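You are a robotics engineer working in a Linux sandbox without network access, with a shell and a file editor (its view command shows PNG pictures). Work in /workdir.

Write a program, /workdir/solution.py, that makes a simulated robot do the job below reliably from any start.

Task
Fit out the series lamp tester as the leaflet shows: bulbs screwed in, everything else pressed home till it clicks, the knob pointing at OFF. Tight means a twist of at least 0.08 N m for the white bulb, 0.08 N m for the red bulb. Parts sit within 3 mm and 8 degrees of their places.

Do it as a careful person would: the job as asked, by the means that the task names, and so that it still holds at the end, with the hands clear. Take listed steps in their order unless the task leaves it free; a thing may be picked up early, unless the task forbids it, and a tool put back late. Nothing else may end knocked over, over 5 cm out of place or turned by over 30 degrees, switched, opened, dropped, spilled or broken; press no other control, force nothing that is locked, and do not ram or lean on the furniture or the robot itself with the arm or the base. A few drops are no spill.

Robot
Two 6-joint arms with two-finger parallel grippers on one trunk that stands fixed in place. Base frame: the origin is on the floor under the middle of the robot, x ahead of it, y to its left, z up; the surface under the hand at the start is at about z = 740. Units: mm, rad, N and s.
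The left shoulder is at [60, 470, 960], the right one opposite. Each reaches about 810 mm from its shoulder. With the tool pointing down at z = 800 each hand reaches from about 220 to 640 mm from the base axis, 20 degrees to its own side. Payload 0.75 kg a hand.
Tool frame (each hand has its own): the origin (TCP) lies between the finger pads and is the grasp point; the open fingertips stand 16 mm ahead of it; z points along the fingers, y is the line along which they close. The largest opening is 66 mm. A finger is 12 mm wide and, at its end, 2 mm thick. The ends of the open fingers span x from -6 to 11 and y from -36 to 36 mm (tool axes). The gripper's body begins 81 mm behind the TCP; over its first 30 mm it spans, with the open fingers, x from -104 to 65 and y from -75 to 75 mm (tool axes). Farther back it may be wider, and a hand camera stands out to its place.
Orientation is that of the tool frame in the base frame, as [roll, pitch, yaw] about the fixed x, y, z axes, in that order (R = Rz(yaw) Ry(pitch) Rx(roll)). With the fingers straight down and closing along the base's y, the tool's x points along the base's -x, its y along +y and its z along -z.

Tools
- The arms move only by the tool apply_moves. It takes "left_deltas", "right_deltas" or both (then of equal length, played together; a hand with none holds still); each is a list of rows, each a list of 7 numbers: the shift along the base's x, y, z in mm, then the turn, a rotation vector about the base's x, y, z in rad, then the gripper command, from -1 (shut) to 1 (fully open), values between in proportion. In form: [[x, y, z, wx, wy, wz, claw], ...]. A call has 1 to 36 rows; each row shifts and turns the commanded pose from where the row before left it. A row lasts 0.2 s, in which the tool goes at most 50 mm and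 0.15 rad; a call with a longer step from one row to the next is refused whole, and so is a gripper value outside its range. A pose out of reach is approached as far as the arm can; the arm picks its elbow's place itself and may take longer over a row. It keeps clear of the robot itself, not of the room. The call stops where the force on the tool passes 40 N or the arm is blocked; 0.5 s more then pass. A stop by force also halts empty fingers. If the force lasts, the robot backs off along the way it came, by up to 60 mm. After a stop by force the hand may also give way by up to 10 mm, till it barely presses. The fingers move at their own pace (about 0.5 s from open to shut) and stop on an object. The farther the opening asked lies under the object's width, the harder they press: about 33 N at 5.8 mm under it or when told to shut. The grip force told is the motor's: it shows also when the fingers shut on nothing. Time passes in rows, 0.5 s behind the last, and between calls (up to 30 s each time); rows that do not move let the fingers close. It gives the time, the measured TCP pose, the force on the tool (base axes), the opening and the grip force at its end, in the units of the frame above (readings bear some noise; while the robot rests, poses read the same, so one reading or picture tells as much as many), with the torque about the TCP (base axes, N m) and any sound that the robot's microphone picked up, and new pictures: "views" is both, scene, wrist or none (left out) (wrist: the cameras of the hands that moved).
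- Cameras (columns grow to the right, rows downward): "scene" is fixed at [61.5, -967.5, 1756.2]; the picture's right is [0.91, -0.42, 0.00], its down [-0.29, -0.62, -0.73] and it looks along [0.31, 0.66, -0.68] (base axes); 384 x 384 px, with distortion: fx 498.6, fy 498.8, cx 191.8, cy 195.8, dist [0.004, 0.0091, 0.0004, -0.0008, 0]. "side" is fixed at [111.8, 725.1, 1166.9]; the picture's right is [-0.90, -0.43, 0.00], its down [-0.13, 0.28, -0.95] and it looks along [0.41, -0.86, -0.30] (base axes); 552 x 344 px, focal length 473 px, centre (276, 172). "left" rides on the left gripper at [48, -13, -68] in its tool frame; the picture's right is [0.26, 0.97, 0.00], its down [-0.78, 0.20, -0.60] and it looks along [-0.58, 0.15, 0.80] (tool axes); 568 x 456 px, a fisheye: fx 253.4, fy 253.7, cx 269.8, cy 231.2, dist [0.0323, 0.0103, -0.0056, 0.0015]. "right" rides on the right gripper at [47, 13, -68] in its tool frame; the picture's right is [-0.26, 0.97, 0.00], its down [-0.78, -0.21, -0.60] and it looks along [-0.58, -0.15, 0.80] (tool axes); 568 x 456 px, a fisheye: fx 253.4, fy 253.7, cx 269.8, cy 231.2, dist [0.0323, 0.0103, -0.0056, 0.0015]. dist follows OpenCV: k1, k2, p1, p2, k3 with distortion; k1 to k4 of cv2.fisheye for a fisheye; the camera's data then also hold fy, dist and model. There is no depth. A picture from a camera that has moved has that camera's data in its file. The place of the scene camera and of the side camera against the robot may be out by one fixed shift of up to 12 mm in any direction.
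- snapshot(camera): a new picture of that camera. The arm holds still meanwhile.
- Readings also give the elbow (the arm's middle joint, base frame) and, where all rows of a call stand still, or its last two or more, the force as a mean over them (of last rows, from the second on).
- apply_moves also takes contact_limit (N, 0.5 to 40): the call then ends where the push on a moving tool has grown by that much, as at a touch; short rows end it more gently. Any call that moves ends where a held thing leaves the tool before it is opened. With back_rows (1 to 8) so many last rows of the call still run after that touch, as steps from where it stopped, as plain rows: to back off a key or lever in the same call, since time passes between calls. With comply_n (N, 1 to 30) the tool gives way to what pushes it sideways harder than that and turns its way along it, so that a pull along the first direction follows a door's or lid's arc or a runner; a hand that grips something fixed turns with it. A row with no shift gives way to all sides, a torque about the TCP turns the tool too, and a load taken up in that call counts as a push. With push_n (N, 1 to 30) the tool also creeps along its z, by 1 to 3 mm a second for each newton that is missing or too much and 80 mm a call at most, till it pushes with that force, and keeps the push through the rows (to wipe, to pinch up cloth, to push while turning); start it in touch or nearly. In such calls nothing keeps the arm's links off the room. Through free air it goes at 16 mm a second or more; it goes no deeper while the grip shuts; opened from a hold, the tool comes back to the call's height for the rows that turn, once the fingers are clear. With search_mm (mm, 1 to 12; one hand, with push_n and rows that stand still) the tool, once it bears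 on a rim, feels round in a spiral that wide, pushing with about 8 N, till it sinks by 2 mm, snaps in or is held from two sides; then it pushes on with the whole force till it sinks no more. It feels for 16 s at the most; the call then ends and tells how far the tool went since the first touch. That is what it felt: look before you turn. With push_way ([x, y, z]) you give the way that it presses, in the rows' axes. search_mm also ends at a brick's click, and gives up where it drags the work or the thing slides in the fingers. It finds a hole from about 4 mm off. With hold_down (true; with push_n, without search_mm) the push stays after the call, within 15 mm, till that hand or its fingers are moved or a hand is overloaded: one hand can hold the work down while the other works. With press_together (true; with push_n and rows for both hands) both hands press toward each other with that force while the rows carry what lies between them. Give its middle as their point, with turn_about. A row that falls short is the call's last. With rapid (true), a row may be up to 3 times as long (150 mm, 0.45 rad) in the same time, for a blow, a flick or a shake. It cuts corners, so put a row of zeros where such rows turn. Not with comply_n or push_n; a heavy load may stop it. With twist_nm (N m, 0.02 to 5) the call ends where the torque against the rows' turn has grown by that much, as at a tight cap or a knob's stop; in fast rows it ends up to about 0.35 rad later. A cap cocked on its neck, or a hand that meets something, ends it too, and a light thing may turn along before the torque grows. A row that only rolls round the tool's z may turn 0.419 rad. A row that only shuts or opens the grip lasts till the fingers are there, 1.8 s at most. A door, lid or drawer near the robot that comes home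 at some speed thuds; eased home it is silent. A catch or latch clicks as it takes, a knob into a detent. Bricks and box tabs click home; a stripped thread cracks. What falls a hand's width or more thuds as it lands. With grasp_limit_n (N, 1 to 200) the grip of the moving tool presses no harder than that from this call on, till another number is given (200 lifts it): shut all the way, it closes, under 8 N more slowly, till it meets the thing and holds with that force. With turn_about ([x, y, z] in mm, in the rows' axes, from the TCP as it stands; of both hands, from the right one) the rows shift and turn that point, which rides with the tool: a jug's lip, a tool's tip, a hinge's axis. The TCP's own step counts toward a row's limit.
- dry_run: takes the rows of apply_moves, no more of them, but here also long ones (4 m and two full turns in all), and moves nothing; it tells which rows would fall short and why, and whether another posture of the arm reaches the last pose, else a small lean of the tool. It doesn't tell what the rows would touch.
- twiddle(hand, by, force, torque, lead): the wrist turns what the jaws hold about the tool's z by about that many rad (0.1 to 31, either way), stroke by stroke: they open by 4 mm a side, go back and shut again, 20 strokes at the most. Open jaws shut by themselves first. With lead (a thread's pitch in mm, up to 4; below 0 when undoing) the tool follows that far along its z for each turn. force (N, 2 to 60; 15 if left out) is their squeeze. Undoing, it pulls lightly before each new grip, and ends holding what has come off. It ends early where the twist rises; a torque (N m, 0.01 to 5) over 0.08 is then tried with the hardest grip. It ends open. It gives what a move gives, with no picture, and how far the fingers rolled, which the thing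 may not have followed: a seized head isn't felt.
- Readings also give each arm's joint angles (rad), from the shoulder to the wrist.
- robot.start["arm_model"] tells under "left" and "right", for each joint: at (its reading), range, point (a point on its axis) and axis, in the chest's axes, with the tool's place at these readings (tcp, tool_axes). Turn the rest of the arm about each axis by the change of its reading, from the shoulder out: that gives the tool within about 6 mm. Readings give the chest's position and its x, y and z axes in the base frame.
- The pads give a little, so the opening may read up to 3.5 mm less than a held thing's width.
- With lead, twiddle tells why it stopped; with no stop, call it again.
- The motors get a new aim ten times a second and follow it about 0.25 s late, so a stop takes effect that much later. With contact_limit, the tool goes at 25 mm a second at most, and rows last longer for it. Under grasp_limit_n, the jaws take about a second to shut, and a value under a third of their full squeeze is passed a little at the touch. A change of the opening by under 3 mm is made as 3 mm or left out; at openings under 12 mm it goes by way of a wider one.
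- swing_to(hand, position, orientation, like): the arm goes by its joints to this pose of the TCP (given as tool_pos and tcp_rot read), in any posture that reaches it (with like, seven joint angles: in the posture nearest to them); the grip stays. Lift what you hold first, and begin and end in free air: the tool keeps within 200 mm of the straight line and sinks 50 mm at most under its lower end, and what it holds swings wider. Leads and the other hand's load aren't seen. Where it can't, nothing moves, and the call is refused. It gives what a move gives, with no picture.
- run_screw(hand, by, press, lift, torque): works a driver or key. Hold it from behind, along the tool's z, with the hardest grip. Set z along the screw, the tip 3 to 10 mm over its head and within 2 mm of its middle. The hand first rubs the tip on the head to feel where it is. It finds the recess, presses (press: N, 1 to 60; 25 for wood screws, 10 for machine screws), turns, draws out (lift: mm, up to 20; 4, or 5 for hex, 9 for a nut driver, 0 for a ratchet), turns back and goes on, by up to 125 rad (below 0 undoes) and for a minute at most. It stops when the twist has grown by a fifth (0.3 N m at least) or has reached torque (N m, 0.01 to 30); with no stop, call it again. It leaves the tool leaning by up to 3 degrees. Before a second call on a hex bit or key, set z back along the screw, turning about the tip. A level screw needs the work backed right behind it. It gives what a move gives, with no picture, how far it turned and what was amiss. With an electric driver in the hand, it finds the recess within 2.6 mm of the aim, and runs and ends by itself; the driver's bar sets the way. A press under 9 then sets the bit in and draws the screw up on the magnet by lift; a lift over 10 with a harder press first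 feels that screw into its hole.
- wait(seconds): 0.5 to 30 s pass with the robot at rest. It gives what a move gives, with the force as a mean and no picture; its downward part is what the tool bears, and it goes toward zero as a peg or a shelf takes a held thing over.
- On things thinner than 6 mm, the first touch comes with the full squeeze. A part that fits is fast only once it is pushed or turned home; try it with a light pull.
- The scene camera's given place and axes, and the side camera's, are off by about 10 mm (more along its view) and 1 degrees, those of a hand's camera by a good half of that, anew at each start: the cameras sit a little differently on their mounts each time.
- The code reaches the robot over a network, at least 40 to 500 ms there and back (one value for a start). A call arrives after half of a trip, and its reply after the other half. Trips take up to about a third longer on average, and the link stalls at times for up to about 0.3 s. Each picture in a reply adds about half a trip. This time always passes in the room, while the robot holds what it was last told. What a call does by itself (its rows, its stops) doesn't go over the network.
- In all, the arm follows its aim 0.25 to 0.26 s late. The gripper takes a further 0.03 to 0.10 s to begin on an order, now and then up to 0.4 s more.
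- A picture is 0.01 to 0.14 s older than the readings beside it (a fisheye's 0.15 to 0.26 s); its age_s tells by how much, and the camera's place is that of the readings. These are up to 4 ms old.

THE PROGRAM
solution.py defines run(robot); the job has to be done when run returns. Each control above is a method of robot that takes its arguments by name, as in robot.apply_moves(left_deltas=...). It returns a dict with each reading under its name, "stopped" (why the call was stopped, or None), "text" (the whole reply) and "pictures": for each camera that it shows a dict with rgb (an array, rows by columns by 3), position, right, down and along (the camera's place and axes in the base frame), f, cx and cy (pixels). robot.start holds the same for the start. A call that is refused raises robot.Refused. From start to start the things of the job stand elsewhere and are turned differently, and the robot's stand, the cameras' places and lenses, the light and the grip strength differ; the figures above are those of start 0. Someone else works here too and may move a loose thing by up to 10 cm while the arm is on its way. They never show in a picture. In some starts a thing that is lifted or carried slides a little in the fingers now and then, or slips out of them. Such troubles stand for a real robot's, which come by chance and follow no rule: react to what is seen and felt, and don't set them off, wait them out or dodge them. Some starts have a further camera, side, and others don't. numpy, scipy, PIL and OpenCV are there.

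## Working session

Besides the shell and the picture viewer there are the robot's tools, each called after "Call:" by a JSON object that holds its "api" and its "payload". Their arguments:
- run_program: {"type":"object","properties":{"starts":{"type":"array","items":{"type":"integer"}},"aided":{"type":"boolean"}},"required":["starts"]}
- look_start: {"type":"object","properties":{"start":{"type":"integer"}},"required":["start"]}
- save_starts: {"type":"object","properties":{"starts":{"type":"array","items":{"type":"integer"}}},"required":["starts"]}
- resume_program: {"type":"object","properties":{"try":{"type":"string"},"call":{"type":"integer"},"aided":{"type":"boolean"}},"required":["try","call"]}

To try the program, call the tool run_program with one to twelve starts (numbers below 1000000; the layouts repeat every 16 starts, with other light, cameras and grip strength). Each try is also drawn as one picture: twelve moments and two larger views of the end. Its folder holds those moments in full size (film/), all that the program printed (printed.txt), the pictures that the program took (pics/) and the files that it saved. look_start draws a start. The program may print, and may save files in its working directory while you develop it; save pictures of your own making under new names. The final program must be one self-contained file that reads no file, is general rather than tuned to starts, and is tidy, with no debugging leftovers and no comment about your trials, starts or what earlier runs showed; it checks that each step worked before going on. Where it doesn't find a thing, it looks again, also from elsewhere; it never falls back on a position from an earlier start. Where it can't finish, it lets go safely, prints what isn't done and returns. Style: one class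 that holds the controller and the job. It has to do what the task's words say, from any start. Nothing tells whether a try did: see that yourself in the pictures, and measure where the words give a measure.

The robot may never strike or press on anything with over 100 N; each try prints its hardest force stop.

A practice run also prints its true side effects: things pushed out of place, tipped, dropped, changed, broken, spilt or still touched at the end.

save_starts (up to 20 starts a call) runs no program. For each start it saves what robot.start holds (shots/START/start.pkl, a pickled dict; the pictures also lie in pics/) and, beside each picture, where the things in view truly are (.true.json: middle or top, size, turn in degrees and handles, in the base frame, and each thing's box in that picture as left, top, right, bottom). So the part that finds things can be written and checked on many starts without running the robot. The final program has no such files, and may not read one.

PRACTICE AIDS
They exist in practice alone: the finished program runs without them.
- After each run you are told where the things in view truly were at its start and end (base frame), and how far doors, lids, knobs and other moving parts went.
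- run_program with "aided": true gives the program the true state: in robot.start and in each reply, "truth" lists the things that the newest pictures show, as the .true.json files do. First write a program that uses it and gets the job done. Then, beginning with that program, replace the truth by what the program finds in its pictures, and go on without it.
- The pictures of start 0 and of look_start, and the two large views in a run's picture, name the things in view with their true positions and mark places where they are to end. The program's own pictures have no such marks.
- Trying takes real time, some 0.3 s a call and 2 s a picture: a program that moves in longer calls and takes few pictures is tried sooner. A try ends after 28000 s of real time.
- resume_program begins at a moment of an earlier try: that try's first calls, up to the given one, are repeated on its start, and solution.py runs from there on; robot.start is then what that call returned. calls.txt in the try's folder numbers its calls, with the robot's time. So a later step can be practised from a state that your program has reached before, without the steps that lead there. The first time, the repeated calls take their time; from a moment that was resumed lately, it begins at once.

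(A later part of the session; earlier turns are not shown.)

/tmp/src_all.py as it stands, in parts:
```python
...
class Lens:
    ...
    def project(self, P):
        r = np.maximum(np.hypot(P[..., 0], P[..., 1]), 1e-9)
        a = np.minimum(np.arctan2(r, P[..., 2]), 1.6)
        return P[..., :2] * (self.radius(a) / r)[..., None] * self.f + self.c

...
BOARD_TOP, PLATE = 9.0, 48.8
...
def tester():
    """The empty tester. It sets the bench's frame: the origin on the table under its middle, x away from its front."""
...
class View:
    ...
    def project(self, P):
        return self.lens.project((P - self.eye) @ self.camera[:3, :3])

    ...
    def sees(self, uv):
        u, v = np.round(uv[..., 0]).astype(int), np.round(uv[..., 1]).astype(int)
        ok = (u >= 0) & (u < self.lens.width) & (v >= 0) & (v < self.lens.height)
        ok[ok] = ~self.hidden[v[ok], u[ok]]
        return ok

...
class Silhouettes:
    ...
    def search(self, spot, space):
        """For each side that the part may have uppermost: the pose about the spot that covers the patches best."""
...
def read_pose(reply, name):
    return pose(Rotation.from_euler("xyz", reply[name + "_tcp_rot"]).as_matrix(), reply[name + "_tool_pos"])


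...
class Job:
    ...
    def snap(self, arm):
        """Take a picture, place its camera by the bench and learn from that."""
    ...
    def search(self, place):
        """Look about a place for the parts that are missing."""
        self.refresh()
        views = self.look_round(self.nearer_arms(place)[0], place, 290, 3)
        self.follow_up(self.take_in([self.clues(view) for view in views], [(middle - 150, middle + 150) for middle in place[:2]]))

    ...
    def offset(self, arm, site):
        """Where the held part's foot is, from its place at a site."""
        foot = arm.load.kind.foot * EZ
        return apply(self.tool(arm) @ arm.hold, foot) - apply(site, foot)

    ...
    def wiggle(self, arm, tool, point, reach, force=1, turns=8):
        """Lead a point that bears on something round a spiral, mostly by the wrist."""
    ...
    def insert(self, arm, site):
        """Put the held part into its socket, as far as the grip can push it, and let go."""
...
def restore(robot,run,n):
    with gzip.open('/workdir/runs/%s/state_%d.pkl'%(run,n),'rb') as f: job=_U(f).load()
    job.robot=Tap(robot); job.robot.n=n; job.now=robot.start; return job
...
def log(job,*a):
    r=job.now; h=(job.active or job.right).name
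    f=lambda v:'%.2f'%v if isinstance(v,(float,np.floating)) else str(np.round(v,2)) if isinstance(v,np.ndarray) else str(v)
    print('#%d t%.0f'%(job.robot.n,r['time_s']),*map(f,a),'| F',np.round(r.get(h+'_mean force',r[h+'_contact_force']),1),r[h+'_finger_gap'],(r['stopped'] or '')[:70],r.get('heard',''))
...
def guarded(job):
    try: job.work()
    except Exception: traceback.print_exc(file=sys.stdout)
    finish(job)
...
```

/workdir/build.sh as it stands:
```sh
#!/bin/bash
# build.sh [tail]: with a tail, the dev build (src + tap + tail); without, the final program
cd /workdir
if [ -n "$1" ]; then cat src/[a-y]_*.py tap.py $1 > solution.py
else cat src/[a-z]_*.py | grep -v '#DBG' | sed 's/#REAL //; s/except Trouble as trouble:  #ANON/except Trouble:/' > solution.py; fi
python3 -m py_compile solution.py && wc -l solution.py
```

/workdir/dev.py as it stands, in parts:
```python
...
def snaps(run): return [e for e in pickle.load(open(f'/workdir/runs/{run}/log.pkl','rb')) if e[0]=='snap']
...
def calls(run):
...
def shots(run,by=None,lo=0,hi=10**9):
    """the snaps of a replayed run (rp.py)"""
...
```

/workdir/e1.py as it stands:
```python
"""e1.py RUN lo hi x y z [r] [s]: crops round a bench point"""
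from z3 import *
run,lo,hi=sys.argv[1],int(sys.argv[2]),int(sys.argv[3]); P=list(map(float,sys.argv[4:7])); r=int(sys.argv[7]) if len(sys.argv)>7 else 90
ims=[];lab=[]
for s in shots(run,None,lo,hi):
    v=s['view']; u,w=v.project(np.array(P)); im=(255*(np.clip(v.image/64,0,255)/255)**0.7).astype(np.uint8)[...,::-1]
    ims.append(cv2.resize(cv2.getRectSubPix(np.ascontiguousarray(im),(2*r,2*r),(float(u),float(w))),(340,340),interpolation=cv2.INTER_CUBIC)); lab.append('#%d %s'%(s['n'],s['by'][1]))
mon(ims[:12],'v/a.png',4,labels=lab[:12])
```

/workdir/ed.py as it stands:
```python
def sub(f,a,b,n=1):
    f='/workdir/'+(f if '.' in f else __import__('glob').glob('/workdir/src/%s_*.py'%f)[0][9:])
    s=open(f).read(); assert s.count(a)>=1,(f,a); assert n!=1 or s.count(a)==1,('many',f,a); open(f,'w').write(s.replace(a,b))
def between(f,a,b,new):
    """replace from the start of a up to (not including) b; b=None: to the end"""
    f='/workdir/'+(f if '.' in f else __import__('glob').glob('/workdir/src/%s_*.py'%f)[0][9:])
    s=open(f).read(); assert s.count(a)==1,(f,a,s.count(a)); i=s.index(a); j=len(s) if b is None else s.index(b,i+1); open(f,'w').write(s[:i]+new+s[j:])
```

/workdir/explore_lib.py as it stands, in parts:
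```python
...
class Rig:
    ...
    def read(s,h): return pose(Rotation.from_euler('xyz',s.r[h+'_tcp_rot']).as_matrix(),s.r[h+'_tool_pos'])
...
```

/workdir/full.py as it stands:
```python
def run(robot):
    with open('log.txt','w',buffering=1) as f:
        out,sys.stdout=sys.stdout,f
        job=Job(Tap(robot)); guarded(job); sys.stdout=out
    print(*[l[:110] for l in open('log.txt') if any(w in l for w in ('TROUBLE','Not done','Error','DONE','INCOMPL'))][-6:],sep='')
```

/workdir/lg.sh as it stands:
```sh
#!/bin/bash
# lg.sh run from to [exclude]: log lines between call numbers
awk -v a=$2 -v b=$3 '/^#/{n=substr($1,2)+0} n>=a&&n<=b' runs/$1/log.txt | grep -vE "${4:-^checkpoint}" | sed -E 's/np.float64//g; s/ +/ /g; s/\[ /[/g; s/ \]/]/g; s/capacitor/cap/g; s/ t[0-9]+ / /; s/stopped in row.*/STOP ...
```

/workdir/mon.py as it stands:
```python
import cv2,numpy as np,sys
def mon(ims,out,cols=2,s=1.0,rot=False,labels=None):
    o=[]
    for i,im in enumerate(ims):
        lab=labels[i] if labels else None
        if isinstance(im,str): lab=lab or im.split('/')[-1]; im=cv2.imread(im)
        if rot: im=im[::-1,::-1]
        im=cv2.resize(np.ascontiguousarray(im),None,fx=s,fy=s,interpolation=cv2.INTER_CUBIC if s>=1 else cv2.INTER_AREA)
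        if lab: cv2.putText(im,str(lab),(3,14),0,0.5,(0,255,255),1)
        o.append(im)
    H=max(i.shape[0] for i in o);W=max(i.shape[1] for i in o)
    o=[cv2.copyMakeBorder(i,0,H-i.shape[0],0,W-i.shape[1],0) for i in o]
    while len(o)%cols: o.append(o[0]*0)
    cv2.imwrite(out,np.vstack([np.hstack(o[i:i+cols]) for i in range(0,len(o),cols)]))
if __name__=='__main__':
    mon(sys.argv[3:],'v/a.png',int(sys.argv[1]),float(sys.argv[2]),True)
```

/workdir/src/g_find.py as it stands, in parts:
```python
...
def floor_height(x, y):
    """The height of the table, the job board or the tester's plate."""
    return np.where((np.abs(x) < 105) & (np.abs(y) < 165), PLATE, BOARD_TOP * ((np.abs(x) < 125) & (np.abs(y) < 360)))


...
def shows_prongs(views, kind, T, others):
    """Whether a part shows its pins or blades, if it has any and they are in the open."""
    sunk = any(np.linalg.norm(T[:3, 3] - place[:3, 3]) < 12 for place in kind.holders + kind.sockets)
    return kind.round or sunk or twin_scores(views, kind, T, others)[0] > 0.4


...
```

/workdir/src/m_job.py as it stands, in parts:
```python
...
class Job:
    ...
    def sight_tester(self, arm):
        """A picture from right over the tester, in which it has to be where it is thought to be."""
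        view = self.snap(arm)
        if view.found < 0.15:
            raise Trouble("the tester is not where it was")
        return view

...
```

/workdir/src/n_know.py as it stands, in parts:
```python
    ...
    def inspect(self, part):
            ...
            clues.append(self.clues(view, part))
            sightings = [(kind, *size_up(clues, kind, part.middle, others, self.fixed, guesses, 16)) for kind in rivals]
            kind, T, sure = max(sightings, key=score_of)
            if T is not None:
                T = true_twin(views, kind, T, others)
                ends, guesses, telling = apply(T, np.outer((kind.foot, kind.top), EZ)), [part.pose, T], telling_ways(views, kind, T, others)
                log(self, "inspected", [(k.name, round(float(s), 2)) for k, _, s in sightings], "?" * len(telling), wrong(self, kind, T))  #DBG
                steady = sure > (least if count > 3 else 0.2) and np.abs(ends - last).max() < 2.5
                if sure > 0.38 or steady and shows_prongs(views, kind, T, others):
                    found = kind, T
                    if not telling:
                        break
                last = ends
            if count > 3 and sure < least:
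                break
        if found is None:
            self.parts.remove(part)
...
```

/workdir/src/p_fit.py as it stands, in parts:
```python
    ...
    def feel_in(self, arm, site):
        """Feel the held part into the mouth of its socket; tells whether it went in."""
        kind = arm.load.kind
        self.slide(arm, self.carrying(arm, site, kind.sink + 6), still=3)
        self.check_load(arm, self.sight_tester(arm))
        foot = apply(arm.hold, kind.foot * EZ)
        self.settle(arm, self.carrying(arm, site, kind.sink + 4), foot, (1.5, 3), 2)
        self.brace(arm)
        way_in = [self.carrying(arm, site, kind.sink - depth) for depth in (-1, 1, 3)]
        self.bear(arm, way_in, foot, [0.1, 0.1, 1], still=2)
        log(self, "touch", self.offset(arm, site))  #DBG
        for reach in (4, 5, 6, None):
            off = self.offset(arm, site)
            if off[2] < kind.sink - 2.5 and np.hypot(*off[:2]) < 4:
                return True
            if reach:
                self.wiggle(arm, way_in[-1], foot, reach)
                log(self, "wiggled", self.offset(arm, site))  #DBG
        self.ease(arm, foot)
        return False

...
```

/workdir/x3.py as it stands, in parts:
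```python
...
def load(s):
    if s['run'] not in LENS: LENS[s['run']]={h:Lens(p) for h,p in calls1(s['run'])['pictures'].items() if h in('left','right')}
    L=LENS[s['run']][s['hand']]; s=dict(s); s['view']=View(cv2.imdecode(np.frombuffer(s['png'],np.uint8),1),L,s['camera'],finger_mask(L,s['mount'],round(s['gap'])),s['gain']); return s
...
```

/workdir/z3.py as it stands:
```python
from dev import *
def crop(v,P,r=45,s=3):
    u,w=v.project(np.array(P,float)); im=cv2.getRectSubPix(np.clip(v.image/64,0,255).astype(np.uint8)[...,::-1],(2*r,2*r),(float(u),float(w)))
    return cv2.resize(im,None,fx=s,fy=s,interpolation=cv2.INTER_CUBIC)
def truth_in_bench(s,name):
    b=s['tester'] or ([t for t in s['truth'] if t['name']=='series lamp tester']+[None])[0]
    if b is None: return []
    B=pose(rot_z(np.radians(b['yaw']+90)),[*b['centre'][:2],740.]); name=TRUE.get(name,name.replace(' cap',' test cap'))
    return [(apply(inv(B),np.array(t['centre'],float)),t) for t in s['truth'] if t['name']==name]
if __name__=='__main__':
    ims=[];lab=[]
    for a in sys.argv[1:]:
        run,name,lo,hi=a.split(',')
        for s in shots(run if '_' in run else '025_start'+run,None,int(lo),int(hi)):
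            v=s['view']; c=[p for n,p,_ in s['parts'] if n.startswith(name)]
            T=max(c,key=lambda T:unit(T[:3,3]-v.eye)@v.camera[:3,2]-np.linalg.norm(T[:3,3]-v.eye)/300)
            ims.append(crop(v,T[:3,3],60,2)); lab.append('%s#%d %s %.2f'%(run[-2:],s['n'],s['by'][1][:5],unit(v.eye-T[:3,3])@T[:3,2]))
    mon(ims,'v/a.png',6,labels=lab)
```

View /workdir/v/a.png

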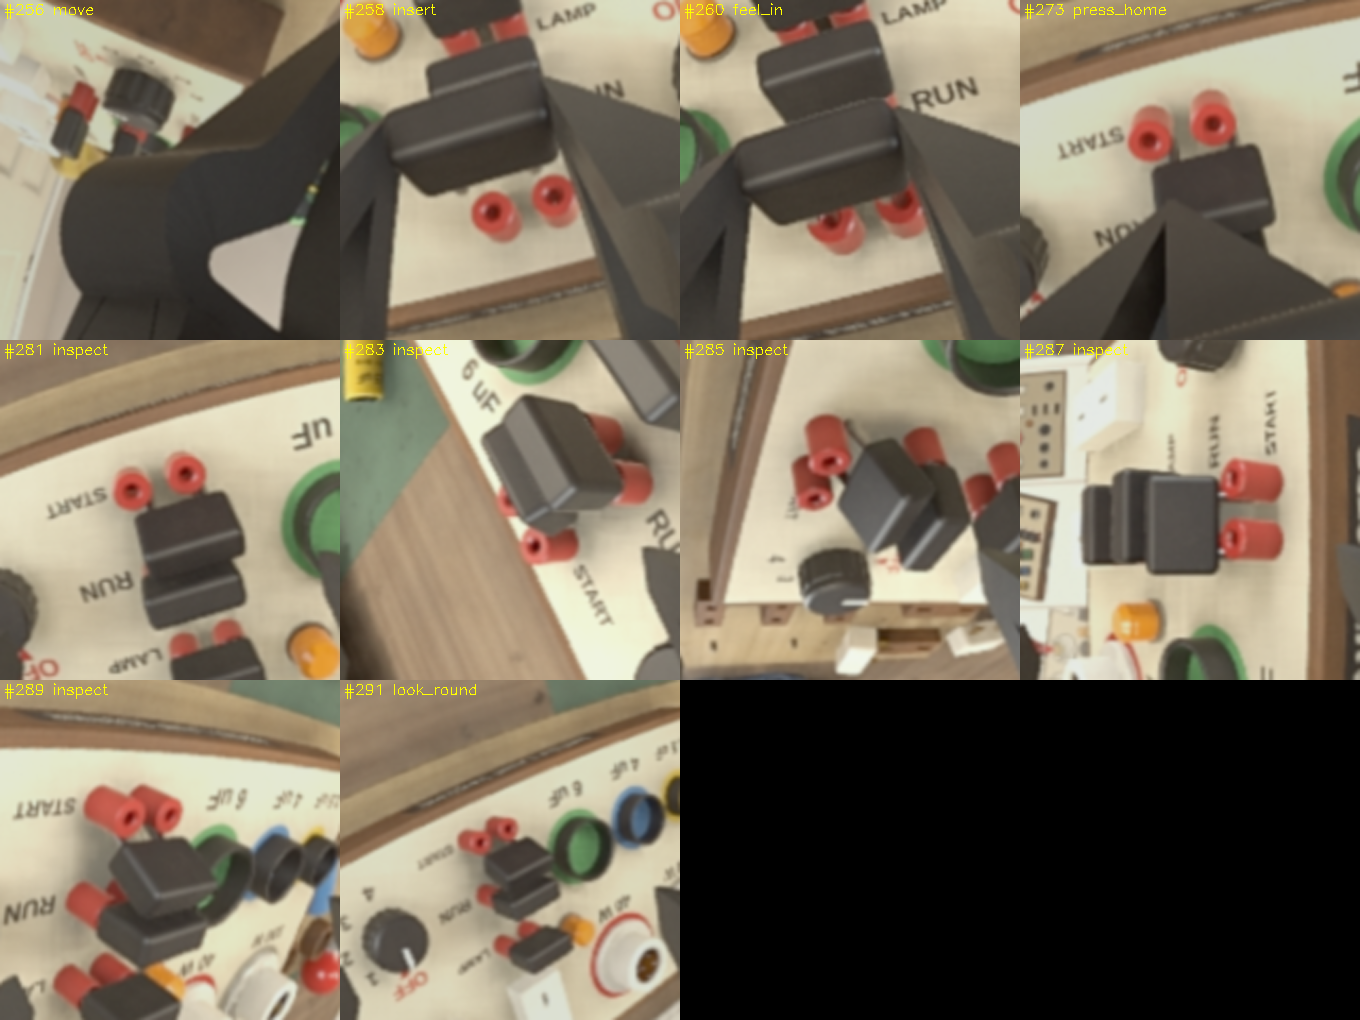

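```bash
cd /workdir; cat > e2.py <<'E'
import glob,re,numpy as np
S={'lens':7.1,'knob':12.1,'link':14,'fuse':12,'green':12.8,'blue':12.8,'yellow':12.8,'red':9,'white':9}
n=0
for f in sorted(glob.glob('runs/0[23]*/log.txt')):
    if int(f[5:8])<24: continue
    L=open(f).read().split('\n'); kind=None; seq=[]
    for i,l in enumerate(L):
        if l.startswith('=='): kind=l.split()[1]
        m=re.search(r'(touch|wiggled) \[([^\]]*)\]',l)
        if m:
            v=np.array(m.group(2).split(),float)
            if m.group(1)=='touch': seq=[]; n+=1
            seq.append(v)
            if 'wiggled' not in L[i+1]:
                if any(u[2]<S[kind]-2.5 and np.hypot(*u[:2])>=3.0 for u in seq):
                    nxt=[]
                    for k in L[i+1:i+25]:
                        if 'snap' in k: nxt.append('SNAP'); break
                        if 'TROUBLE' in k: nxt.append(k.split('TROUBLE')[1][:25]); break
                        if 'touch' in k: nxt.append('retouch'); break
                        if 'strokes' in k: nxt.append('strokes'); break
                    print(f[5:16],l.split()[0],kind,' '.join('(%.0f,%.0f|%.1f)'%(u[0],u[1],S[kind]-u[2]) for u in seq),nxt)
print(n)
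E
python3 e2.py
```

```text
024_start32 #529 red (-0,1|1.4) (0,-3|8.8) ['strokes']
024_start37 #294 link (2,1|-3.3) (3,3|-2.9) (-4,6|4.7) (-7,4|7.9) ['retouch']
025_start34 #216 link (3,1|-0.7) (2,4|-0.5) (2,4|-0.5) (-1,4|5.1) ['retouch']
025_start34 #248 link (2,-1|-0.0) (-1,4|4.3) []
025_start34 #319 link (-0,0|-0.7) (-0,3|-0.8) (-3,5|0.9) (-3,2|3.8) [" it doesn't click home | "]
025_start40 #216 link (1,1|-1.6) (1,2|-1.4) (-1,6|2.3) (-2,4|6.0) ['retouch']
025_start40 #224 link (0,-1|-1.5) (-1,4|3.7) (-5,4|5.5) (-3,5|6.7) [" it didn't find its socke"]
026_start44 #534 blue (2,0|0.7) (-4,-4|2.6) (-4,-6|3.2) (-4,-4|2.5) ['retouch']
026_start47 #457 fuse (0,-0|1.2) (2,2|1.3) (0,1|1.3) (-3,2|3.3) ['SNAP']
026_start47 #502 green (-0,1|0.6) (-3,-4|1.9) (-4,-5|2.4) (-4,-5|3.4) ['retouch']
026_start47 #511 green (-2,-1|0.1) (-4,-5|2.9) (-4,-4|2.7) (-4,-4|2.5) [" it didn't find its socke"]
030_start50 #265 link (1,2|-0.5) (1,5|3.0) (-0,5|6.1) (2,-1|6.1) [" it doesn't click home | "]
382
```

```bash
cd /workdir; cat > /tmp/e.py <<'E'
import sys; sys.path.insert(0,'/workdir')
from ed import *
sub('p','''            if off[2] < kind.sink - 2.5 and np.hypot(*off[:2]) < 4:
                return True
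            if reach:
                self.wiggle(arm, way_in[-1], foot, reach)
                log(self, "wiggled", self.offset(arm, site))  #DBG
''','''            sunk = off[2] < kind.sink - 2.5
            if sunk and np.hypot(*off[:2]) < 3.5:
                return True
            if sunk or not reach:
                break
            self.wiggle(arm, way_in[-1], foot, reach)
            log(self, "wiggled", self.offset(arm, site))  #DBG
''')
sub('p','tells whether it went in."""','tells whether it went in, and not down beside it."""')
sub('g','''    return kind.round or sunk or twin_scores''','''    return kind.round or sunk or floor_height(*T[:2, 3]) == PLATE or twin_scores''')
sub('n','steady and shows_prongs(views, kind, T, others):','steady and (self.surveys > 2 or shows_prongs(views, kind, T, others)):')
E
python3 /tmp/e.py; grep -n "def shows_prongs" -A5 src/g_find.py; ./build.sh full.py; for s in 49 54; do ./lg.sh 030_start$s 0 2000 "^checkpoint" 170 | grep -B8 -A6 "tester is not where"; done; ./lg.sh 030_start51 70 125 "^checkpoint" 170
```

```text
263:def shows_prongs(views, kind, T, others):
264-    """Whether a part shows its pins or blades, if it has any and they are in the open."""
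265-    sunk = any(np.linalg.norm(T[:3, 3] - place[:3, 3]) < 12 for place in kind.holders + kind.sockets)
266-    return kind.round or sunk or floor_height(*T[:2, 3]) == PLATE or twin_scores(views, kind, T, others)[0] > 0.4
267-
268-
2462 solution.py
#615 confirm [-0.05 -0.06 -0.24 -0. -0.73 0.] 0.43 0.73 (err [0. -0. -1.] tilt 1/0) | F [6.5 -1.7 -1.4] 65.6 
== white bulb [52. 115.] MB 296 cpu 86
#619 inspected [('white bulb', 0.7)] (err [1. -1. -1.] tilt 79/78) | F [-6.3 -0.9 1.2] 65.6 
#619 plan white bulb 2.23 left [0.56 -0.14 -0.81] [True] | F [-6.3 -0.9 1.2] 65.6 
#622 before the grip [0.07 0.11 0.18 0. 0. 0.01] 0.68 0.94 0.00 | F [-2.9 0.9 1.] 57.6 
#628 at the grip [0.41 -0.47 -0.8] 0.01 | F [2.8 -0.9 -2.2] 57.6 
#629 gap 42.20 45 | F [6.6 -1.2 -0.6] 42.2 
#631 in hand [-1.01 0.85 -0.37 0. 0.01 0.] 0.00 (err [1. -0. -0.] tilt 79/79) | F [7.3 -1.1 -2.7] 42.2 
#633 TROUBLE the tester is not where it was | F [0.7 -0.6 0.8] 42.2 
#636 in hand [0.24 0.03 0.13 -0. 0.01 -0.] 0.47 (err [-1. 1. 0.] tilt 121/120) | F [-2.5 3.9 0.8] 42.2 
#638 set down [-190. -75. 22.4] [0.64 -0.37 -0.91] | F [0.8 -0.7 1.6] 42.2 
#645 inspected [('white bulb', 0.6)] (err [-1. 2. -1.] tilt 77/78) | F [-0.7 0.4 1.4] 65.9 
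#645 plan white bulb 1.25 left [-0.3 -0.04 -0.95] [True] | F [-0.7 0.4 1.4] 65.9 
#647 before the grip [0.06 -0.16 0.4 0. 0. -0.01] 0.53 0.74 0.00 | F [-3.8 6.1 0.6] 57.9 
#649 at the grip [-0.04 0.09 0.09] 0.00 | F [-3. 4.8 1.3] 57.9 
#633 confirm [0.44 -0.41 0.22 -0.57 -0.01 -0.] 0.53 0.75 (err [0. -1. -0.] tilt 1/0) | F [4.8 -2.8 -2.6] 66.0 
== white bulb [52. 115.] MB 285 cpu 80
#637 inspected [('white bulb', 0.69)] (err [0. 1. -1.] tilt 78/78) | F [-4.5 4.2 1.4] 66.0 
#637 plan white bulb 2.46 left [0.21 -0.07 -0.98] [True, False] | F [-4.5 4.2 1.4] 66.0 
#639 before the grip [-0.05 0.12 -0.18 0. 0.01 -0.] 0.66 0.95 0.53 | F [-3.6 1.1 0.6] 57.4 
#647 at the grip [1.19 -1.34 0.91] 0.01 | F [1.2 -0.9 7.1] 57.9 
#648 gap 43.10 45 | F [-6.4 2.6 4.4] 43.1 
#650 in hand [-0.89 -0.17 0.26 -0. 0. -0.03] 0.52 (err [0. 0. 0.] tilt 79/79) | F [4. -2.2 -1.9] 43.1 
#652 TROUBLE the tester is not where it was | F [1.2 -0.1 0.6] 43.1 
#654 in hand [0.42 -0.02 0.11 0. 0. -0.] 0.64 (err [0. 1. -0.] tilt 90/89) | F [-1. 1.9 0.9] 43.1 
#656 set down [-190. 75. 22.42] [-0.58 -0.17 -1.01] | F [-1.1 1.1 3.2] 43.1 
#663 inspected [('white bulb', 0.52)] (err [0. 1. -1.] tilt 77/78) | F [4.3 -2.9 -1.6] 66.0 
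#663 plan white bulb 1.29 left [-0.29 -0.13 -0.95] [True] | F [4.3 -2.9 -1.6] 66.0 
#666 before the grip [-0.23 -0.22 -0.19 0. -0. -0.] 0.51 0.86 0.00 | F [-4.4 4.8 0.6] 58.1 
#671 at the grip [0.45 -0.19 0.9] 0.00 | F [4.5 -5.2 -2.6] 58.1 
#78 inspected [('lens', 0.54)] ?? (err [-1. -2. -1.] tilt 95/139) | F [-5.2 -4. 0.9] 66.0 
#80 inspected [('lens', 0.38)] (err [-0. -0. 1.] tilt 53/139) | F [0.1 -0.1 0.9] 66.0 
#80 plan lens 1.69 right [-0. -0.14 -0.99] [True] | F [0.1 -0.1 0.9] 66.0 
#82 before the grip [-0.01 -0. -0. -0. 0. -0.] 0.00 -0.99 0.51 | F [-2.8 -1. 0.6] 31.0 
#82 TROUBLE it is no longer where it was | F [-2.8 -1. 0.6] 31.0 
#87 inspected [('lens', 0.51)] (err [0. -0. 1.] tilt 49/139) | F [0.4 0.2 1.] 66.0 
#87 plan lens 1.78 right [-0.01 -0.07 -1.] [True] | F [0.4 0.2 1.] 66.0 
#89 before the grip [0. 0. 0. -0. -0. 0.] 0.00 -0.99 0.47 | F [-2.1 -0.6 1.] 31.0 
#89 TROUBLE it is no longer where it was | F [-2.1 -0.6 1.] 31.0 
#94 inspected [('lens', 0.51)] (err [-0. -0. 1.] tilt 50/139) | F [0.2 -0.2 1.1] 66.0 
#94 plan lens 2.13 right [-0.02 -0.09 -1.] [True] | F [0.2 -0.2 1.1] 66.0 
#96 before the grip [0.09 -0.4 0.09 0. 0. -0.] 0.39 0.88 0.59 | F [-3.7 -1.5 1.1] 31.0 
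#98 at the grip [0.41 0.65 -0.26] 0.01 | F [0.3 -0.2 2.] 31.0 
#99 gap 17.10 18 | F [-0.2 0.1 1.7] 17.1 
#101 in hand [-1.61 0.13 -0.79 0. 0.02 0.] 0.63 (err [-1. -2. -3.] tilt 49/144) | F [-0. -0. -2.4] 17.1 
#104 in hand [-0.43 0.13 -0.23 0. -0. 0.] 0.65 (err [1. 1. -4.] tilt 1/95) | F [-0.8 -1.8 1.1] 17.1 
#106 in hand [0.1 -0.03 -0.03 0. -0. 0.] 0.60 (err [1. 1. -4.] tilt 1/96) | F [0.6 -0.3 1.4] 17.1 
#108 touch [-0.46 1.19 7.34] | F [-3.3 -4.8 4.3] 17.1 
#109 wiggled [-3.01 4.48 5.93] | F [0.3 1.2 2.8] 17.1 
#110 wiggled [-2.9 4.5 5.85] | F [-0.9 0. 3.8] 17.1 
#111 wiggled [-2.33 3.68 6.31] | F [0.2 1.6 4.] 17.1 
#114 in hand [-0.07 -0. -0.26 0. -0.01 0.] 0.60 (err [0. 0. -4.] tilt 1/92) | F [5.2 7. -2.4] 17.1 
#116 touch [-0.23 1.56 7.21] | F [-2.1 -2. 3.2] 17.1 
#117 wiggled [1.35 2.03 7.17] | F [0.2 0.6 3.4] 17.1 
#118 wiggled [0.82 1.32 6.88] | F [-0.6 -0.7 4.4] 16.7 
#119 wiggled [0.72 1.47 6.8] | F [-0.4 0.5 3.8] 16.7 
#120 TROUBLE it didn't find its socket | F [-0.8 -0.8 0.2] 16.7 
#124 in hand [0.13 0.09 -0.1 0. -0.02 0.] 0.69 (err [-0. 1. -4.] tilt 3/89) | F [0.4 0.7 1.3] 16.7 
```

```bash
cd /workdir; cat > e3.py <<'E'
"""e3.py RUN:N ... raw pictures of calls"""
from dev import *
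ims=[];lab=[]
for a in sys.argv[1:]:
    run,ns=a.split(':'); ns=list(map(int,ns.split(','))); n=-1
    with open(f'/workdir/runs/{run}/calls.pkl','rb') as f:
        while n<max(ns):
            e=pickle.load(f)
            if e[0]=='note': continue
            n+=1
            if n in ns:
                for p in (e[2].get('pictures') or {}).values():
                    im=cv2.imdecode(np.frombuffer(p['rgb'],np.uint8),1)[...,::-1]; ims.append(cv2.resize((255*(im/255)**0.8).astype(np.uint8),(426,342))); lab.append(f'{run[-2:]}#{n}')
mon(ims,'v/a.png',3,labels=lab)
E
python3 e3.py 030_start49:633 030_start54:652 030_start51:80,82,87,89
```

```text
(no output)
```

View /workdir/v/a.png

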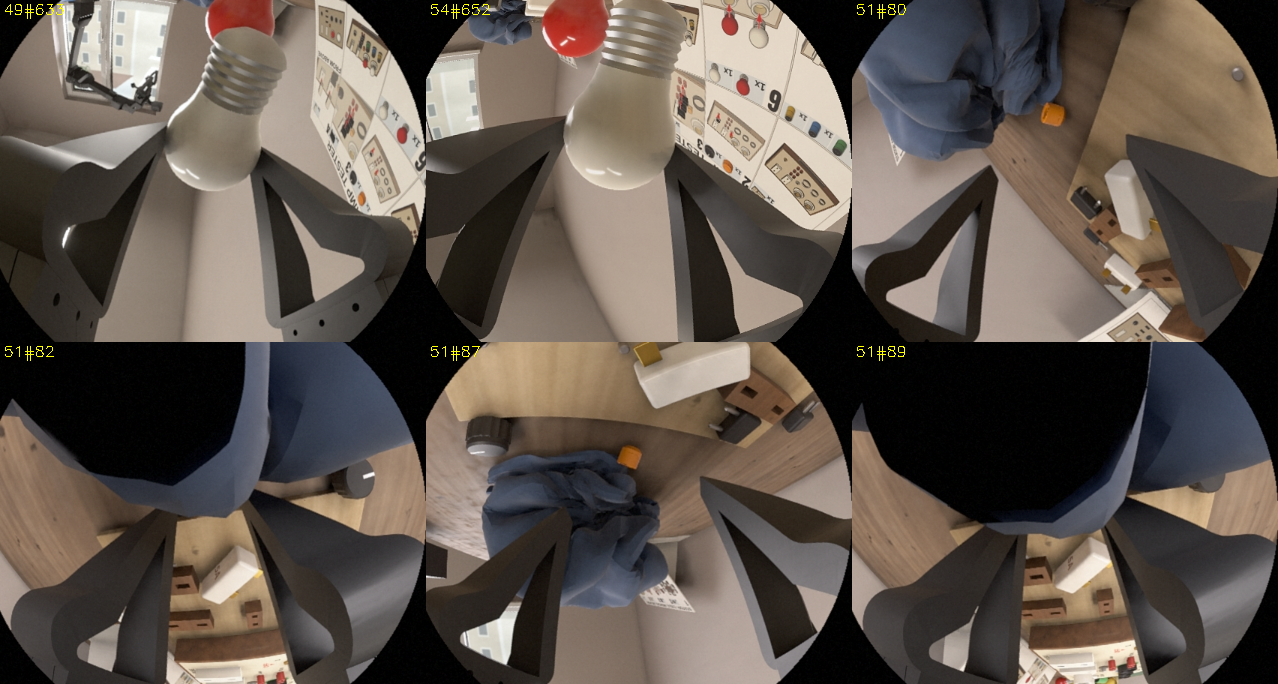

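```bash
cd /workdir; (python3 rp.py 030_start49 640 & python3 rp.py 030_start54 660; wait); cat > e4.py <<'E'
from dev import *
C=tester().centres; out=[]
for r in ['030_start49','030_start54']+[p.split('/')[1] for p in sorted(glob.glob('runs/026*/snaps.pkl'))]:
    for s in shots(r,'sight_tester'):
        v=s['view']; out.append((v.sees(v.project(C)).mean(),s['found'],r[-2:],s['n']))
out.sort(); print(len(out)); print([(round(a,2),round(b,2),r,n) for a,b,r,n in out[:25]])
out.sort(key=lambda e:e[1]); print([(round(a,2),round(b,2),r,n) for a,b,r,n in out[:15]])
E
python3 e4.py | sed 's/np.float64//g'
```

```text
030_start54 662
030_start49 642
568
[((0.0), 0.0, '49', 633), ((0.03), 0.0, '54', 652), ((0.06), (0.42), '18', 611), ((0.08), 0.0, '58', 673), ((0.08), (0.54), '47', 789), ((0.08), (0.55), '43', 764), ((0.08), (0.55), '43', 770), ((0.08), (0.55), '43', 787), ((0.08), (0.55), '43', 806), ((0.08), (0.55), '43', 782), ((0.08), (0.56), '43', 799), ((0.08), (0.56), '43', 776), ((0.08), (0.57), '43', 793), ((0.08), (0.63), '43', 750), ((0.11), (0.52), '47', 796), ((0.11), (0.56), '43', 759), ((0.11), (0.56), '44', 460), ((0.11), (0.57), '43', 752), ((0.11), (0.58), '58', 704), ((0.11), (0.58), '18', 734), ((0.14), (0.28), '44', 449), ((0.14), (0.39), '44', 447), ((0.14), (0.57), '43', 812), ((0.14), (0.58), '54', 509), ((0.14), (0.65), '59', 748)]
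[((0.0), 0.0, '49', 633), ((0.03), 0.0, '54', 652), ((0.08), 0.0, '58', 673), ((0.86), (0.25), '46', 248), ((0.97), (0.26), '47', 613), ((0.75), (0.26), '18', 230), ((0.67), (0.27), '54', 191), ((0.14), (0.28), '44', 449), ((0.86), (0.29), '54', 193), ((0.69), (0.29), '18', 228), ((0.69), (0.29), '49', 156), ((1.0), (0.29), '47', 615), ((0.83), (0.3), '47', 575), ((0.64), (0.31), '54', 155), ((0.72), (0.31), '18', 513)]
```

```bash
cd /workdir; cat > /tmp/e.py <<'E'
import sys; sys.path.insert(0,'/workdir')
from ed import *
sub('m','''        """A picture from right over the tester, in which it has to be where it is thought to be."""
        view = self.snap(arm)
        if view.found < 0.15:
''','''        """A picture from right over the tester; if enough of it is in sight, it has to be where it is thought to be."""
        view = self.snap(arm)
        if view.found < 0.15 and view.sees(view.project(self.fixtures[0][0].centres)).mean() > 0.2:
''')
E
python3 /tmp/e.py; ./build.sh full.py; sed -n 1,200p tap.py | head -100; sed -n 278,283p runs/030_start50/calls.txt | cut -c1-150
```

```text
2462 solution.py


import pickle, traceback, zlib, time
class Tap:
    """dev only: records every call"""
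    def __init__(s,robot):
        s.r=robot; s.start=robot.start; s.Refused=robot.Refused; s.f=open('calls.pkl','wb'); s.n=0; s.all=[]; s.truth=robot.start.get('truth'); s.put('start',{},robot.start)
    def put(s,name,kw,out):
        out=dict(out)
        for t in out.get('truth') or []:
            if 'centre' in t and not any(u['name']==t['name'] and np.linalg.norm(np.subtract(u['centre'],t['centre']))<5 for u in s.all): s.all.append(t)
        if out.get('truth'): s.truth=out['truth']
        if out.get('pictures'): out['pictures']={c:{**p,'rgb':cv2.imencode('.png',p['rgb'])[1].tobytes()} for c,p in out['pictures'].items()}
        pickle.dump((name,kw,out),s.f); s.f.flush()
    def note(s,*a): pickle.dump(('note',a,None),s.f)
    def __getattr__(s,name):
        def call(**kw):
            out=getattr(s.r,name)(**kw); s.n+=1; s.put(name,kw,out); return out
        return call
np.set_printoptions(suppress=True,linewidth=200,precision=2)
import resource, gzip
class _P(pickle.Pickler):
    def persistent_id(s,o):
        if isinstance(o,type) and globals().get(o.__name__) is o: return o.__name__
        if type(o).__name__ in('Tap','Replay'): return 'ROBOT'
class _U(pickle.Unpickler):
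    def persistent_load(s,n): return None if n=='ROBOT' else globals()[n]
def checkpoint(job):
    now=job.now; job.now=None
    with gzip.open('state_%d.pkl'%job.robot.n,'wb',1) as f: _P(f).dump(job)
    job.now=now; print('checkpoint',job.robot.n)
def restore(robot,run,n):
    with gzip.open('/workdir/runs/%s/state_%d.pkl'%(run,n),'rb') as f: job=_U(f).load()
    job.robot=Tap(robot); job.robot.n=n; job.now=robot.start; return job
def MB(): return 'MB %d cpu %.0f'%(resource.getrusage(0).ru_maxrss//1024,time.process_time())
def show(job,arm,tag,site=None):
    r=job.now; h=arm.name; s=''
    if site is not None:
        T=job.tool(arm)@arm.hold; f=np.array([0,0,arm.load.kind.foot]); s='foot %s rot %s'%((apply(T,f)-apply(site,f)).round(1),np.degrees(difference(T,site)[3:]).round(1))
    print(tag,'#%d t%.0f'%(job.robot.n,r['time_s']),s,'F',np.round(r.get(h+'_mean force',r[h+'_contact_force']),1),'gap',job.gap(arm),(r['stopped'] or '')[:60],r.get('heard',''))
def log(job,*a):
    r=job.now; h=(job.active or job.right).name
    f=lambda v:'%.2f'%v if isinstance(v,(float,np.floating)) else str(np.round(v,2)) if isinstance(v,np.ndarray) else str(v)
    print('#%d t%.0f'%(job.robot.n,r['time_s']),*map(f,a),'| F',np.round(r.get(h+'_mean force',r[h+'_contact_force']),1),r[h+'_finger_gap'],(r['stopped'] or '')[:70],r.get('heard',''))
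TRUE={'lens':'orange neon lens','knob':'regulator knob','link':'black shorting link','fuse':'china fuse carrier'}
def wrong(job,kind,T):
    """estimated pose against the truth of the newest picture"""
    r=job.robot
    if T is None or not getattr(r,'truth',None): return ''
    for t in r.truth:
        if t['name']=='series lamp tester': r.tester=t
    if not isinstance(r.__dict__.get('tester'),dict): return ''
    B=pose(rot_z(np.radians(r.tester['yaw']+90)),[*r.tester['centre'][:2],740.]); W=B@T
    name=TRUE.get(kind.name,kind.name.replace(' cap',' test cap')); mid=apply(W,(kind.top+kind.foot)/2*EZ)
    c=[t for t in r.truth if t['name']==name]
    if not c: return '(unseen)'
    t=min(c,key=lambda t:np.linalg.norm(t['centre']-mid)); s=''
    if kind.name=='knob': s=' yaw %.0f/%.0f'%(np.degrees(np.arctan2(T[1,0],T[0,0])),(t['yaw']-r.tester['yaw']+180)%360-180)
    return '(err %s tilt %.0f/%d%s)'%((mid-t['centre']).round(0),np.degrees(angle_between(W[:3,2],EZ)),t['tilt'],s)
def finish(job):
    r=job.robot; print('DONE' if all(not job.open_sockets(k) for k in job.kinds.values()) else 'INCOMPLETE',MB(),'t',job.now['time_s'])
def guarded(job):
    try: job.work()
    except Exception: traceback.print_exc(file=sys.stdout)
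    finish(job)
import sys
278 676.2 s apply_moves
279 677.9 s apply_moves
280 679.9 s apply_moves
281 680.4 s snapshot
282 685.6 s apply_moves
283 686.0 s snapshot
```

Call:
{"api": "resume_program", "payload": {"try": "030_start50", "call": 280, "aided": true}}

```text
start 50: the program crashed; ended at 680 s after 0 calls; force stops 0; side effects: none; picture: runs/031_start50/film.png
truly, at the start (base frame, mm): white bulb middle [681.0, 154.0, 759.0], turned -28.0 degrees; red bulb middle [613.0, 267.0, 768.0], turned -144.0 degrees; china fuse carrier middle [651.0, -351.0, 757.0], turned 0.0 degrees; china fuse carrier middle [542.0, -368.0, 763.0], turned -175.0 degrees; yellow test capacitor middle [328.0, 87.0, 752.0], turned 55.0 degrees; blue test capacitor middle [507.0, 160.0, 764.0], turned -59.0 degrees; green test capacitor middle [290.0, 262.0, 758.0], turned 6.0 degrees; black shorting link middle [606.0, -429.0, 754.0], turned 1.0 degrees; black shorting link middle [358.0, -419.0, 746.0], turned 105.0 degrees; black shorting link middle [370.0, -354.0, 751.0], turned 46.0 degrees; regulator knob middle [440.0, -438.0, 754.0], turned -90.0 degrees; orange neon lens middle [526.0, -455.0, 748.0], turned -150.0 degrees; series lamp tester middle [510.0, -65.0, 782.0], turned -90.0 degrees; tester job board middle [510.0, -65.0, 753.0], turned -90.0 degrees
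truly, at the end (base frame, mm): white bulb middle [681.0, 154.0, 759.0], turned -28.0 degrees; red bulb middle [613.0, 267.0, 768.0], turned -144.0 degrees; china fuse carrier middle [652.0, -351.0, 757.0], turned 0.0 degrees; china fuse carrier middle [542.0, -368.0, 763.0], turned -175.0 degrees; yellow test capacitor middle [328.0, 87.0, 752.0], turned 55.0 degrees; blue test capacitor middle [507.0, 160.0, 764.0], turned -59.0 degrees; green test capacitor middle [290.0, 262.0, 758.0], turned 6.0 degrees; black shorting link middle [497.0, -111.0, 810.0], turned 90.0 degrees; black shorting link middle [462.0, -111.0, 810.0], turned 90.0 degrees; black shorting link middle [442.0, -107.0, 806.0], turned 90.0 degrees; regulator knob middle [455.0, -184.0, 802.0], turned -90.0 degrees; orange neon lens middle [513.0, -69.0, 801.0], turned 107.0 degrees; series lamp tester middle [509.0, -66.0, 782.0], turned -90.0 degrees; tester job board middle [510.0, -65.0, 753.0], turned -90.0 degrees; tester leaflet middle [790.0, -65.0, 873.0], turned -90.0 degrees
Traceback (most recent call last):
  File "solution.py", line 2461, in run
    job=Job(Tap(robot)); guarded(job); sys.stdout=out
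  File "solution.py", line 1503, in __init__
    self.left, self.right = self.arms = [Arm(name, robot.start) for name in ("left", "right")]
                                         ~~~^^^^^^^^^^^^^^^^^^^
  File "solution.py", line 1299, in __init__
    picture = start["pictures"][name]
              ~~~~~~~~~~~~~~~~~^^^^^^
KeyError: 'left'
```

```bash
cd /workdir; ls runs/030_start50/state*; cat > exp15.py <<'E'
def run(robot):
    with open('log.txt','w',buffering=1) as f:
        out,sys.stdout=sys.stdout,f
        job=restore(robot,'030_start50',244); job.robot.n=280
        for arm in job.arms: arm.aim=read_pose(job.now,arm.name)
        job.right.opening=0.0
        guarded(job); sys.stdout=out
    print(*[l[:110] for l in open('log.txt') if any(w in l for w in ('TROUBLE','Not done','Error','DONE','INCOMPL'))][-6:],sep='')
E
./build.sh exp15.py
```

```text
runs/030_start50/state_128.pkl
runs/030_start50/state_158.pkl
runs/030_start50/state_204.pkl
runs/030_start50/state_244.pkl
runs/030_start50/state_75.pkl
2465 solution.py
```

Call:
{"api": "resume_program", "payload": {"try": "030_start50", "call": 280, "aided": true}}

```text
start 50: the program ran to its end; ended at 2098 s after 577 calls; force stops 0; side effects: none; picture: runs/032_start50/film.png
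truly, at the start (base frame, mm): white bulb middle [681.0, 154.0, 759.0], turned -28.0 degrees; red bulb middle [613.0, 267.0, 768.0], turned -144.0 degrees; china fuse carrier middle [651.0, -351.0, 757.0], turned 0.0 degrees; china fuse carrier middle [542.0, -368.0, 763.0], turned -175.0 degrees; yellow test capacitor middle [328.0, 87.0, 752.0], turned 55.0 degrees; blue test capacitor middle [507.0, 160.0, 764.0], turned -59.0 degrees; green test capacitor middle [290.0, 262.0, 758.0], turned 6.0 degrees; black shorting link middle [606.0, -429.0, 754.0], turned 1.0 degrees; black shorting link middle [358.0, -419.0, 746.0], turned 105.0 degrees; black shorting link middle [370.0, -354.0, 751.0], turned 46.0 degrees; regulator knob middle [440.0, -438.0, 754.0], turned -90.0 degrees; orange neon lens middle [526.0, -455.0, 748.0], turned -150.0 degrees; series lamp tester middle [510.0, -65.0, 782.0], turned -90.0 degrees; tester job board middle [510.0, -65.0, 753.0], turned -90.0 degrees
truly, at the end (base frame, mm): white bulb middle [560.0, 51.0, 831.0], turned -63.0 degrees; red bulb middle [561.0, -24.0, 831.0], turned 118.0 degrees; china fuse carrier middle [561.0, -179.0, 810.0], turned -89.0 degrees; china fuse carrier middle [560.0, -109.0, 810.0], turned -89.0 degrees; yellow test capacitor middle [463.0, 59.0, 815.0], turned 79.0 degrees; blue test capacitor middle [463.0, 10.0, 815.0], turned 42.0 degrees; green test capacitor middle [464.0, -45.0, 815.0], turned -50.0 degrees; black shorting link middle [498.0, -110.0, 810.0], turned 90.0 degrees; black shorting link middle [463.0, -110.0, 810.0], turned 91.0 degrees; black shorting link middle [428.0, -111.0, 810.0], turned -90.0 degrees; regulator knob middle [456.0, -184.0, 802.0], turned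 -89.0 degrees; orange neon lens middle [513.0, -68.0, 801.0], turned 107.0 degrees; blue work t-shirt middle [477.0, -562.0, 782.0], its own corners (two of the hem, then the upper outer ends) [[383.0, -570.0, 743.0], [487.0, -544.0, 742.0], [397.0, -688.0, 752.0], [409.0, -503.0, 741.0]], the middle of its top edge [586.0, -594.0, 744.0], 12% lying open
DONE MB 336 cpu 66 t 2097.6
```

```bash
cd /workdir; ./build.sh; cat > lint.py <<'E'
import ast,re,collections
src=open('solution.py').read(); tree=ast.parse(src)
names=collections.Counter(re.findall(r'[A-Za-z_]\w*',re.sub(r'""".*?"""','',src,flags=re.S)))
for n in ast.walk(tree):
    if isinstance(n,(ast.FunctionDef,ast.ClassDef)) and names[n.name]<2 and not n.name.startswith('__'): print('unused def',n.name)
    if isinstance(n,ast.alias) and names[(n.asname or n.name)]<2: print('unused import',n.name)
loads=collections.Counter(n.attr for n in ast.walk(tree) if isinstance(n,ast.Attribute) and isinstance(n.ctx,ast.Load))
for n in ast.walk(tree):
    if isinstance(n,ast.Attribute) and isinstance(n.ctx,ast.Store) and not loads[n.attr]: print('attr never read',n.attr,n.lineno)
allloads={n.id for n in ast.walk(tree) if isinstance(n,ast.Name) and isinstance(n.ctx,ast.Load)}
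for n in tree.body:
    if isinstance(n,ast.Assign):
        for t in ast.walk(n):
            if isinstance(t,ast.Name) and isinstance(t.ctx,ast.Store) and t.id not in allloads: print('global unused',t.id)
import builtins
defined={n.id for n in ast.walk(tree) if isinstance(n,ast.Name) and isinstance(n.ctx,ast.Store)}|{n.name for n in ast.walk(tree) if isinstance(n,(ast.FunctionDef,ast.ClassDef,ast.ExceptHandler))}|{n.arg for n in ast.walk(tree) if isinstance(n,ast.arg)}|{(n.asname or n.name) for n in ast.walk(tree) if isinstance(n,ast.alias)}|set(dir(builtins))
print('undefined',allloads-defined)
for f in ast.walk(tree):
    if isinstance(f,ast.FunctionDef):
        L={n.id for n in ast.walk(f) if isinstance(n,ast.Name) and isinstance(n.ctx,ast.Load)}
        S={n.id for n in ast.walk(f) if isinstance(n,ast.Name) and isinstance(n.ctx,ast.Store)}|{a.arg for a in f.args.args}
        u=S-L-{'_','self','cls'}
        if u: print('unused in',f.name,u)
print('longest',sorted(((len(l),i+1) for i,l in enumerate(src.split('\n'))),reverse=True)[:8], sum(len(l)>140 for l in src.split('\n')))
print([ (i+1,l) for i,l in enumerate(src.split('\n')) if '#' in l and not l.strip().startswith('# --')])
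print('triple blanks',len(re.findall(r'\n\n\n\n',src)),'trailing',len(re.findall(r' +\n',src)))
E
python3 lint.py; grep -n "^class Space" -B4 solution.py;  grep -n "^class Arm" -B4 solution.py
```

```text
2368 solution.py
unused def run
attr never read inner 711
undefined set()
longest [(149, 1910), (149, 1434), (148, 1934), (143, 1715), (142, 2173), (142, 1256), (141, 2001), (141, 1711)] 10
[(393, '# Per paint: hue (two log ratios), the way in which it varies most, its spread along and across that, its log brightness.'), (539, '# Cross-sections of a finger in tool axes: z, least x, greatest x, thickness.')]
triple blanks 0 trailing 0
1194-    poses, scores = map(np.array, zip(*found))
1195-    return poses[(scores + 0.5 * resemblance([view], kind, poses, others)).argmax()]
1196-
1197-
1198:class Space:
1284-            found.append([grid.ravel()[cells].min(1) for grid in (self.most, self.least)])
1285-        return np.concatenate(found, 1)
1286-
1287-
1288:class Arm:
```

```bash
cd /workdir; grep -n "\.outer\b\|\.inner\b" solution.py c*.py dev.py | head; awk 'length>140{print FILENAME":"FNR": "$0}' src/*.py | grep -v "#DBG"; head -3 src/h_space.py src/i_arm.py; grep -n "^# -----" solution.py
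```

```text
solution.py:300:                points.append(self.centre + np.outer(self.mean + self.slope * z, out) + np.outer(z, EZ))
solution.py:711:        self.P, self.uv, self.normal, self.inner, self.outer, self.view = P, uv, normal, inner, outer, view
solution.py:1868:                ends, guesses, telling = apply(T, np.outer((kind.foot, kind.top), EZ)), [part.pose, T], telling_ways(views, kind, T, others)
solution.py:2057:        tools = shifted(self.tool(arm), np.outer(np.arange(0, -400, -2), EZ))
src/d_world.py:125:              stands=[EZ, EX], twins=[end @ spin for end in ends for spin in rot_z(around(72))], mark=Mark(pointer, beside, red, 0.15, 0.25)),
src/g_find.py:86:     score = ndimage.gaussian_filter(votes, (0, 0.3 * radius, 0.3 * radius)) - ndimage.gaussian_filter(votes, (0, 1.1 * radius, 1.1 * radius))
src/h_space.py:61:         return cls(np.maximum(np.clip(1.5 * (cls.X - 110), 0, 280), np.clip(2 * (np.abs(cls.Y) - 340), 0, 150)) + 50 * (cls.X > -270), (9, 9))
src/j_plan.py:64:                 + 0.012 * np.clip(10 - most, 0, 40) + 0.06 * np.maximum(4 - least, 0) + 0.15 * (1 + tools[ok, 2, 2]) + 0.8 * np.abs(tools[ok, 2, 1]))
src/m_job.py:232:         hidden = np.clip(-self.heaps.clearance(pose(p=sight.reshape(-1, 3)), np.zeros((1, 3)))[0].reshape(sight.shape[:2]).min(1) / 20, 0, 1)
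src/m_job.py:236:         """A picture of the target, as far `apart` from the `others` and as near a `telling` way as is handy; None where it is out of sight."""
src/o_take.py:10:             room = np.minimum(np.linalg.norm(spots[:, None] - others, axis=-1).min(1) - 25, self.heaps.clearance(pose(p=spots), np.zeros((1, 3)))[0])
src/o_take.py:34:         (goal,), _ = site_costs(self.arms, kind, grips, shifted(socket, kind.sink / 4 * EZ)[None], ROOM_TO_LEAVE, self.space, self.heaps, slack=0.5)
src/o_take.py:105:         cost = hardship(arm, shifted(site, height * EZ) @ spins @ inv(arm.hold), arm.width, ROOM_TO_LEAVE, self.space, self.heaps, slack=2.0)
src/p_fit.py:92:         T, _ = fine_pose([self.sight_tester(arm)], kind.solid, shifted(socket, proud * EZ), self.scenery(part), (8, 5, 3), weights(1.5, 0.06))
==> src/h_space.py <==


class Space:

==> src/i_arm.py <==


class Arm:
14:# ---------------------------------------------------------------- geometry
160:# ---------------------------------------------------------------- pictures
193:# ---------------------------------------------------------------- shapes
389:# ---------------------------------------------------------------- the things of the job
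537:# ---------------------------------------------------------------- the hand
608:# ---------------------------------------------------------------- seeing
853:# ---------------------------------------------------------------- finding the parts
1373:# ---------------------------------------------------------------- planning grips
1482:# ---------------------------------------------------------------- the controller and the job
```

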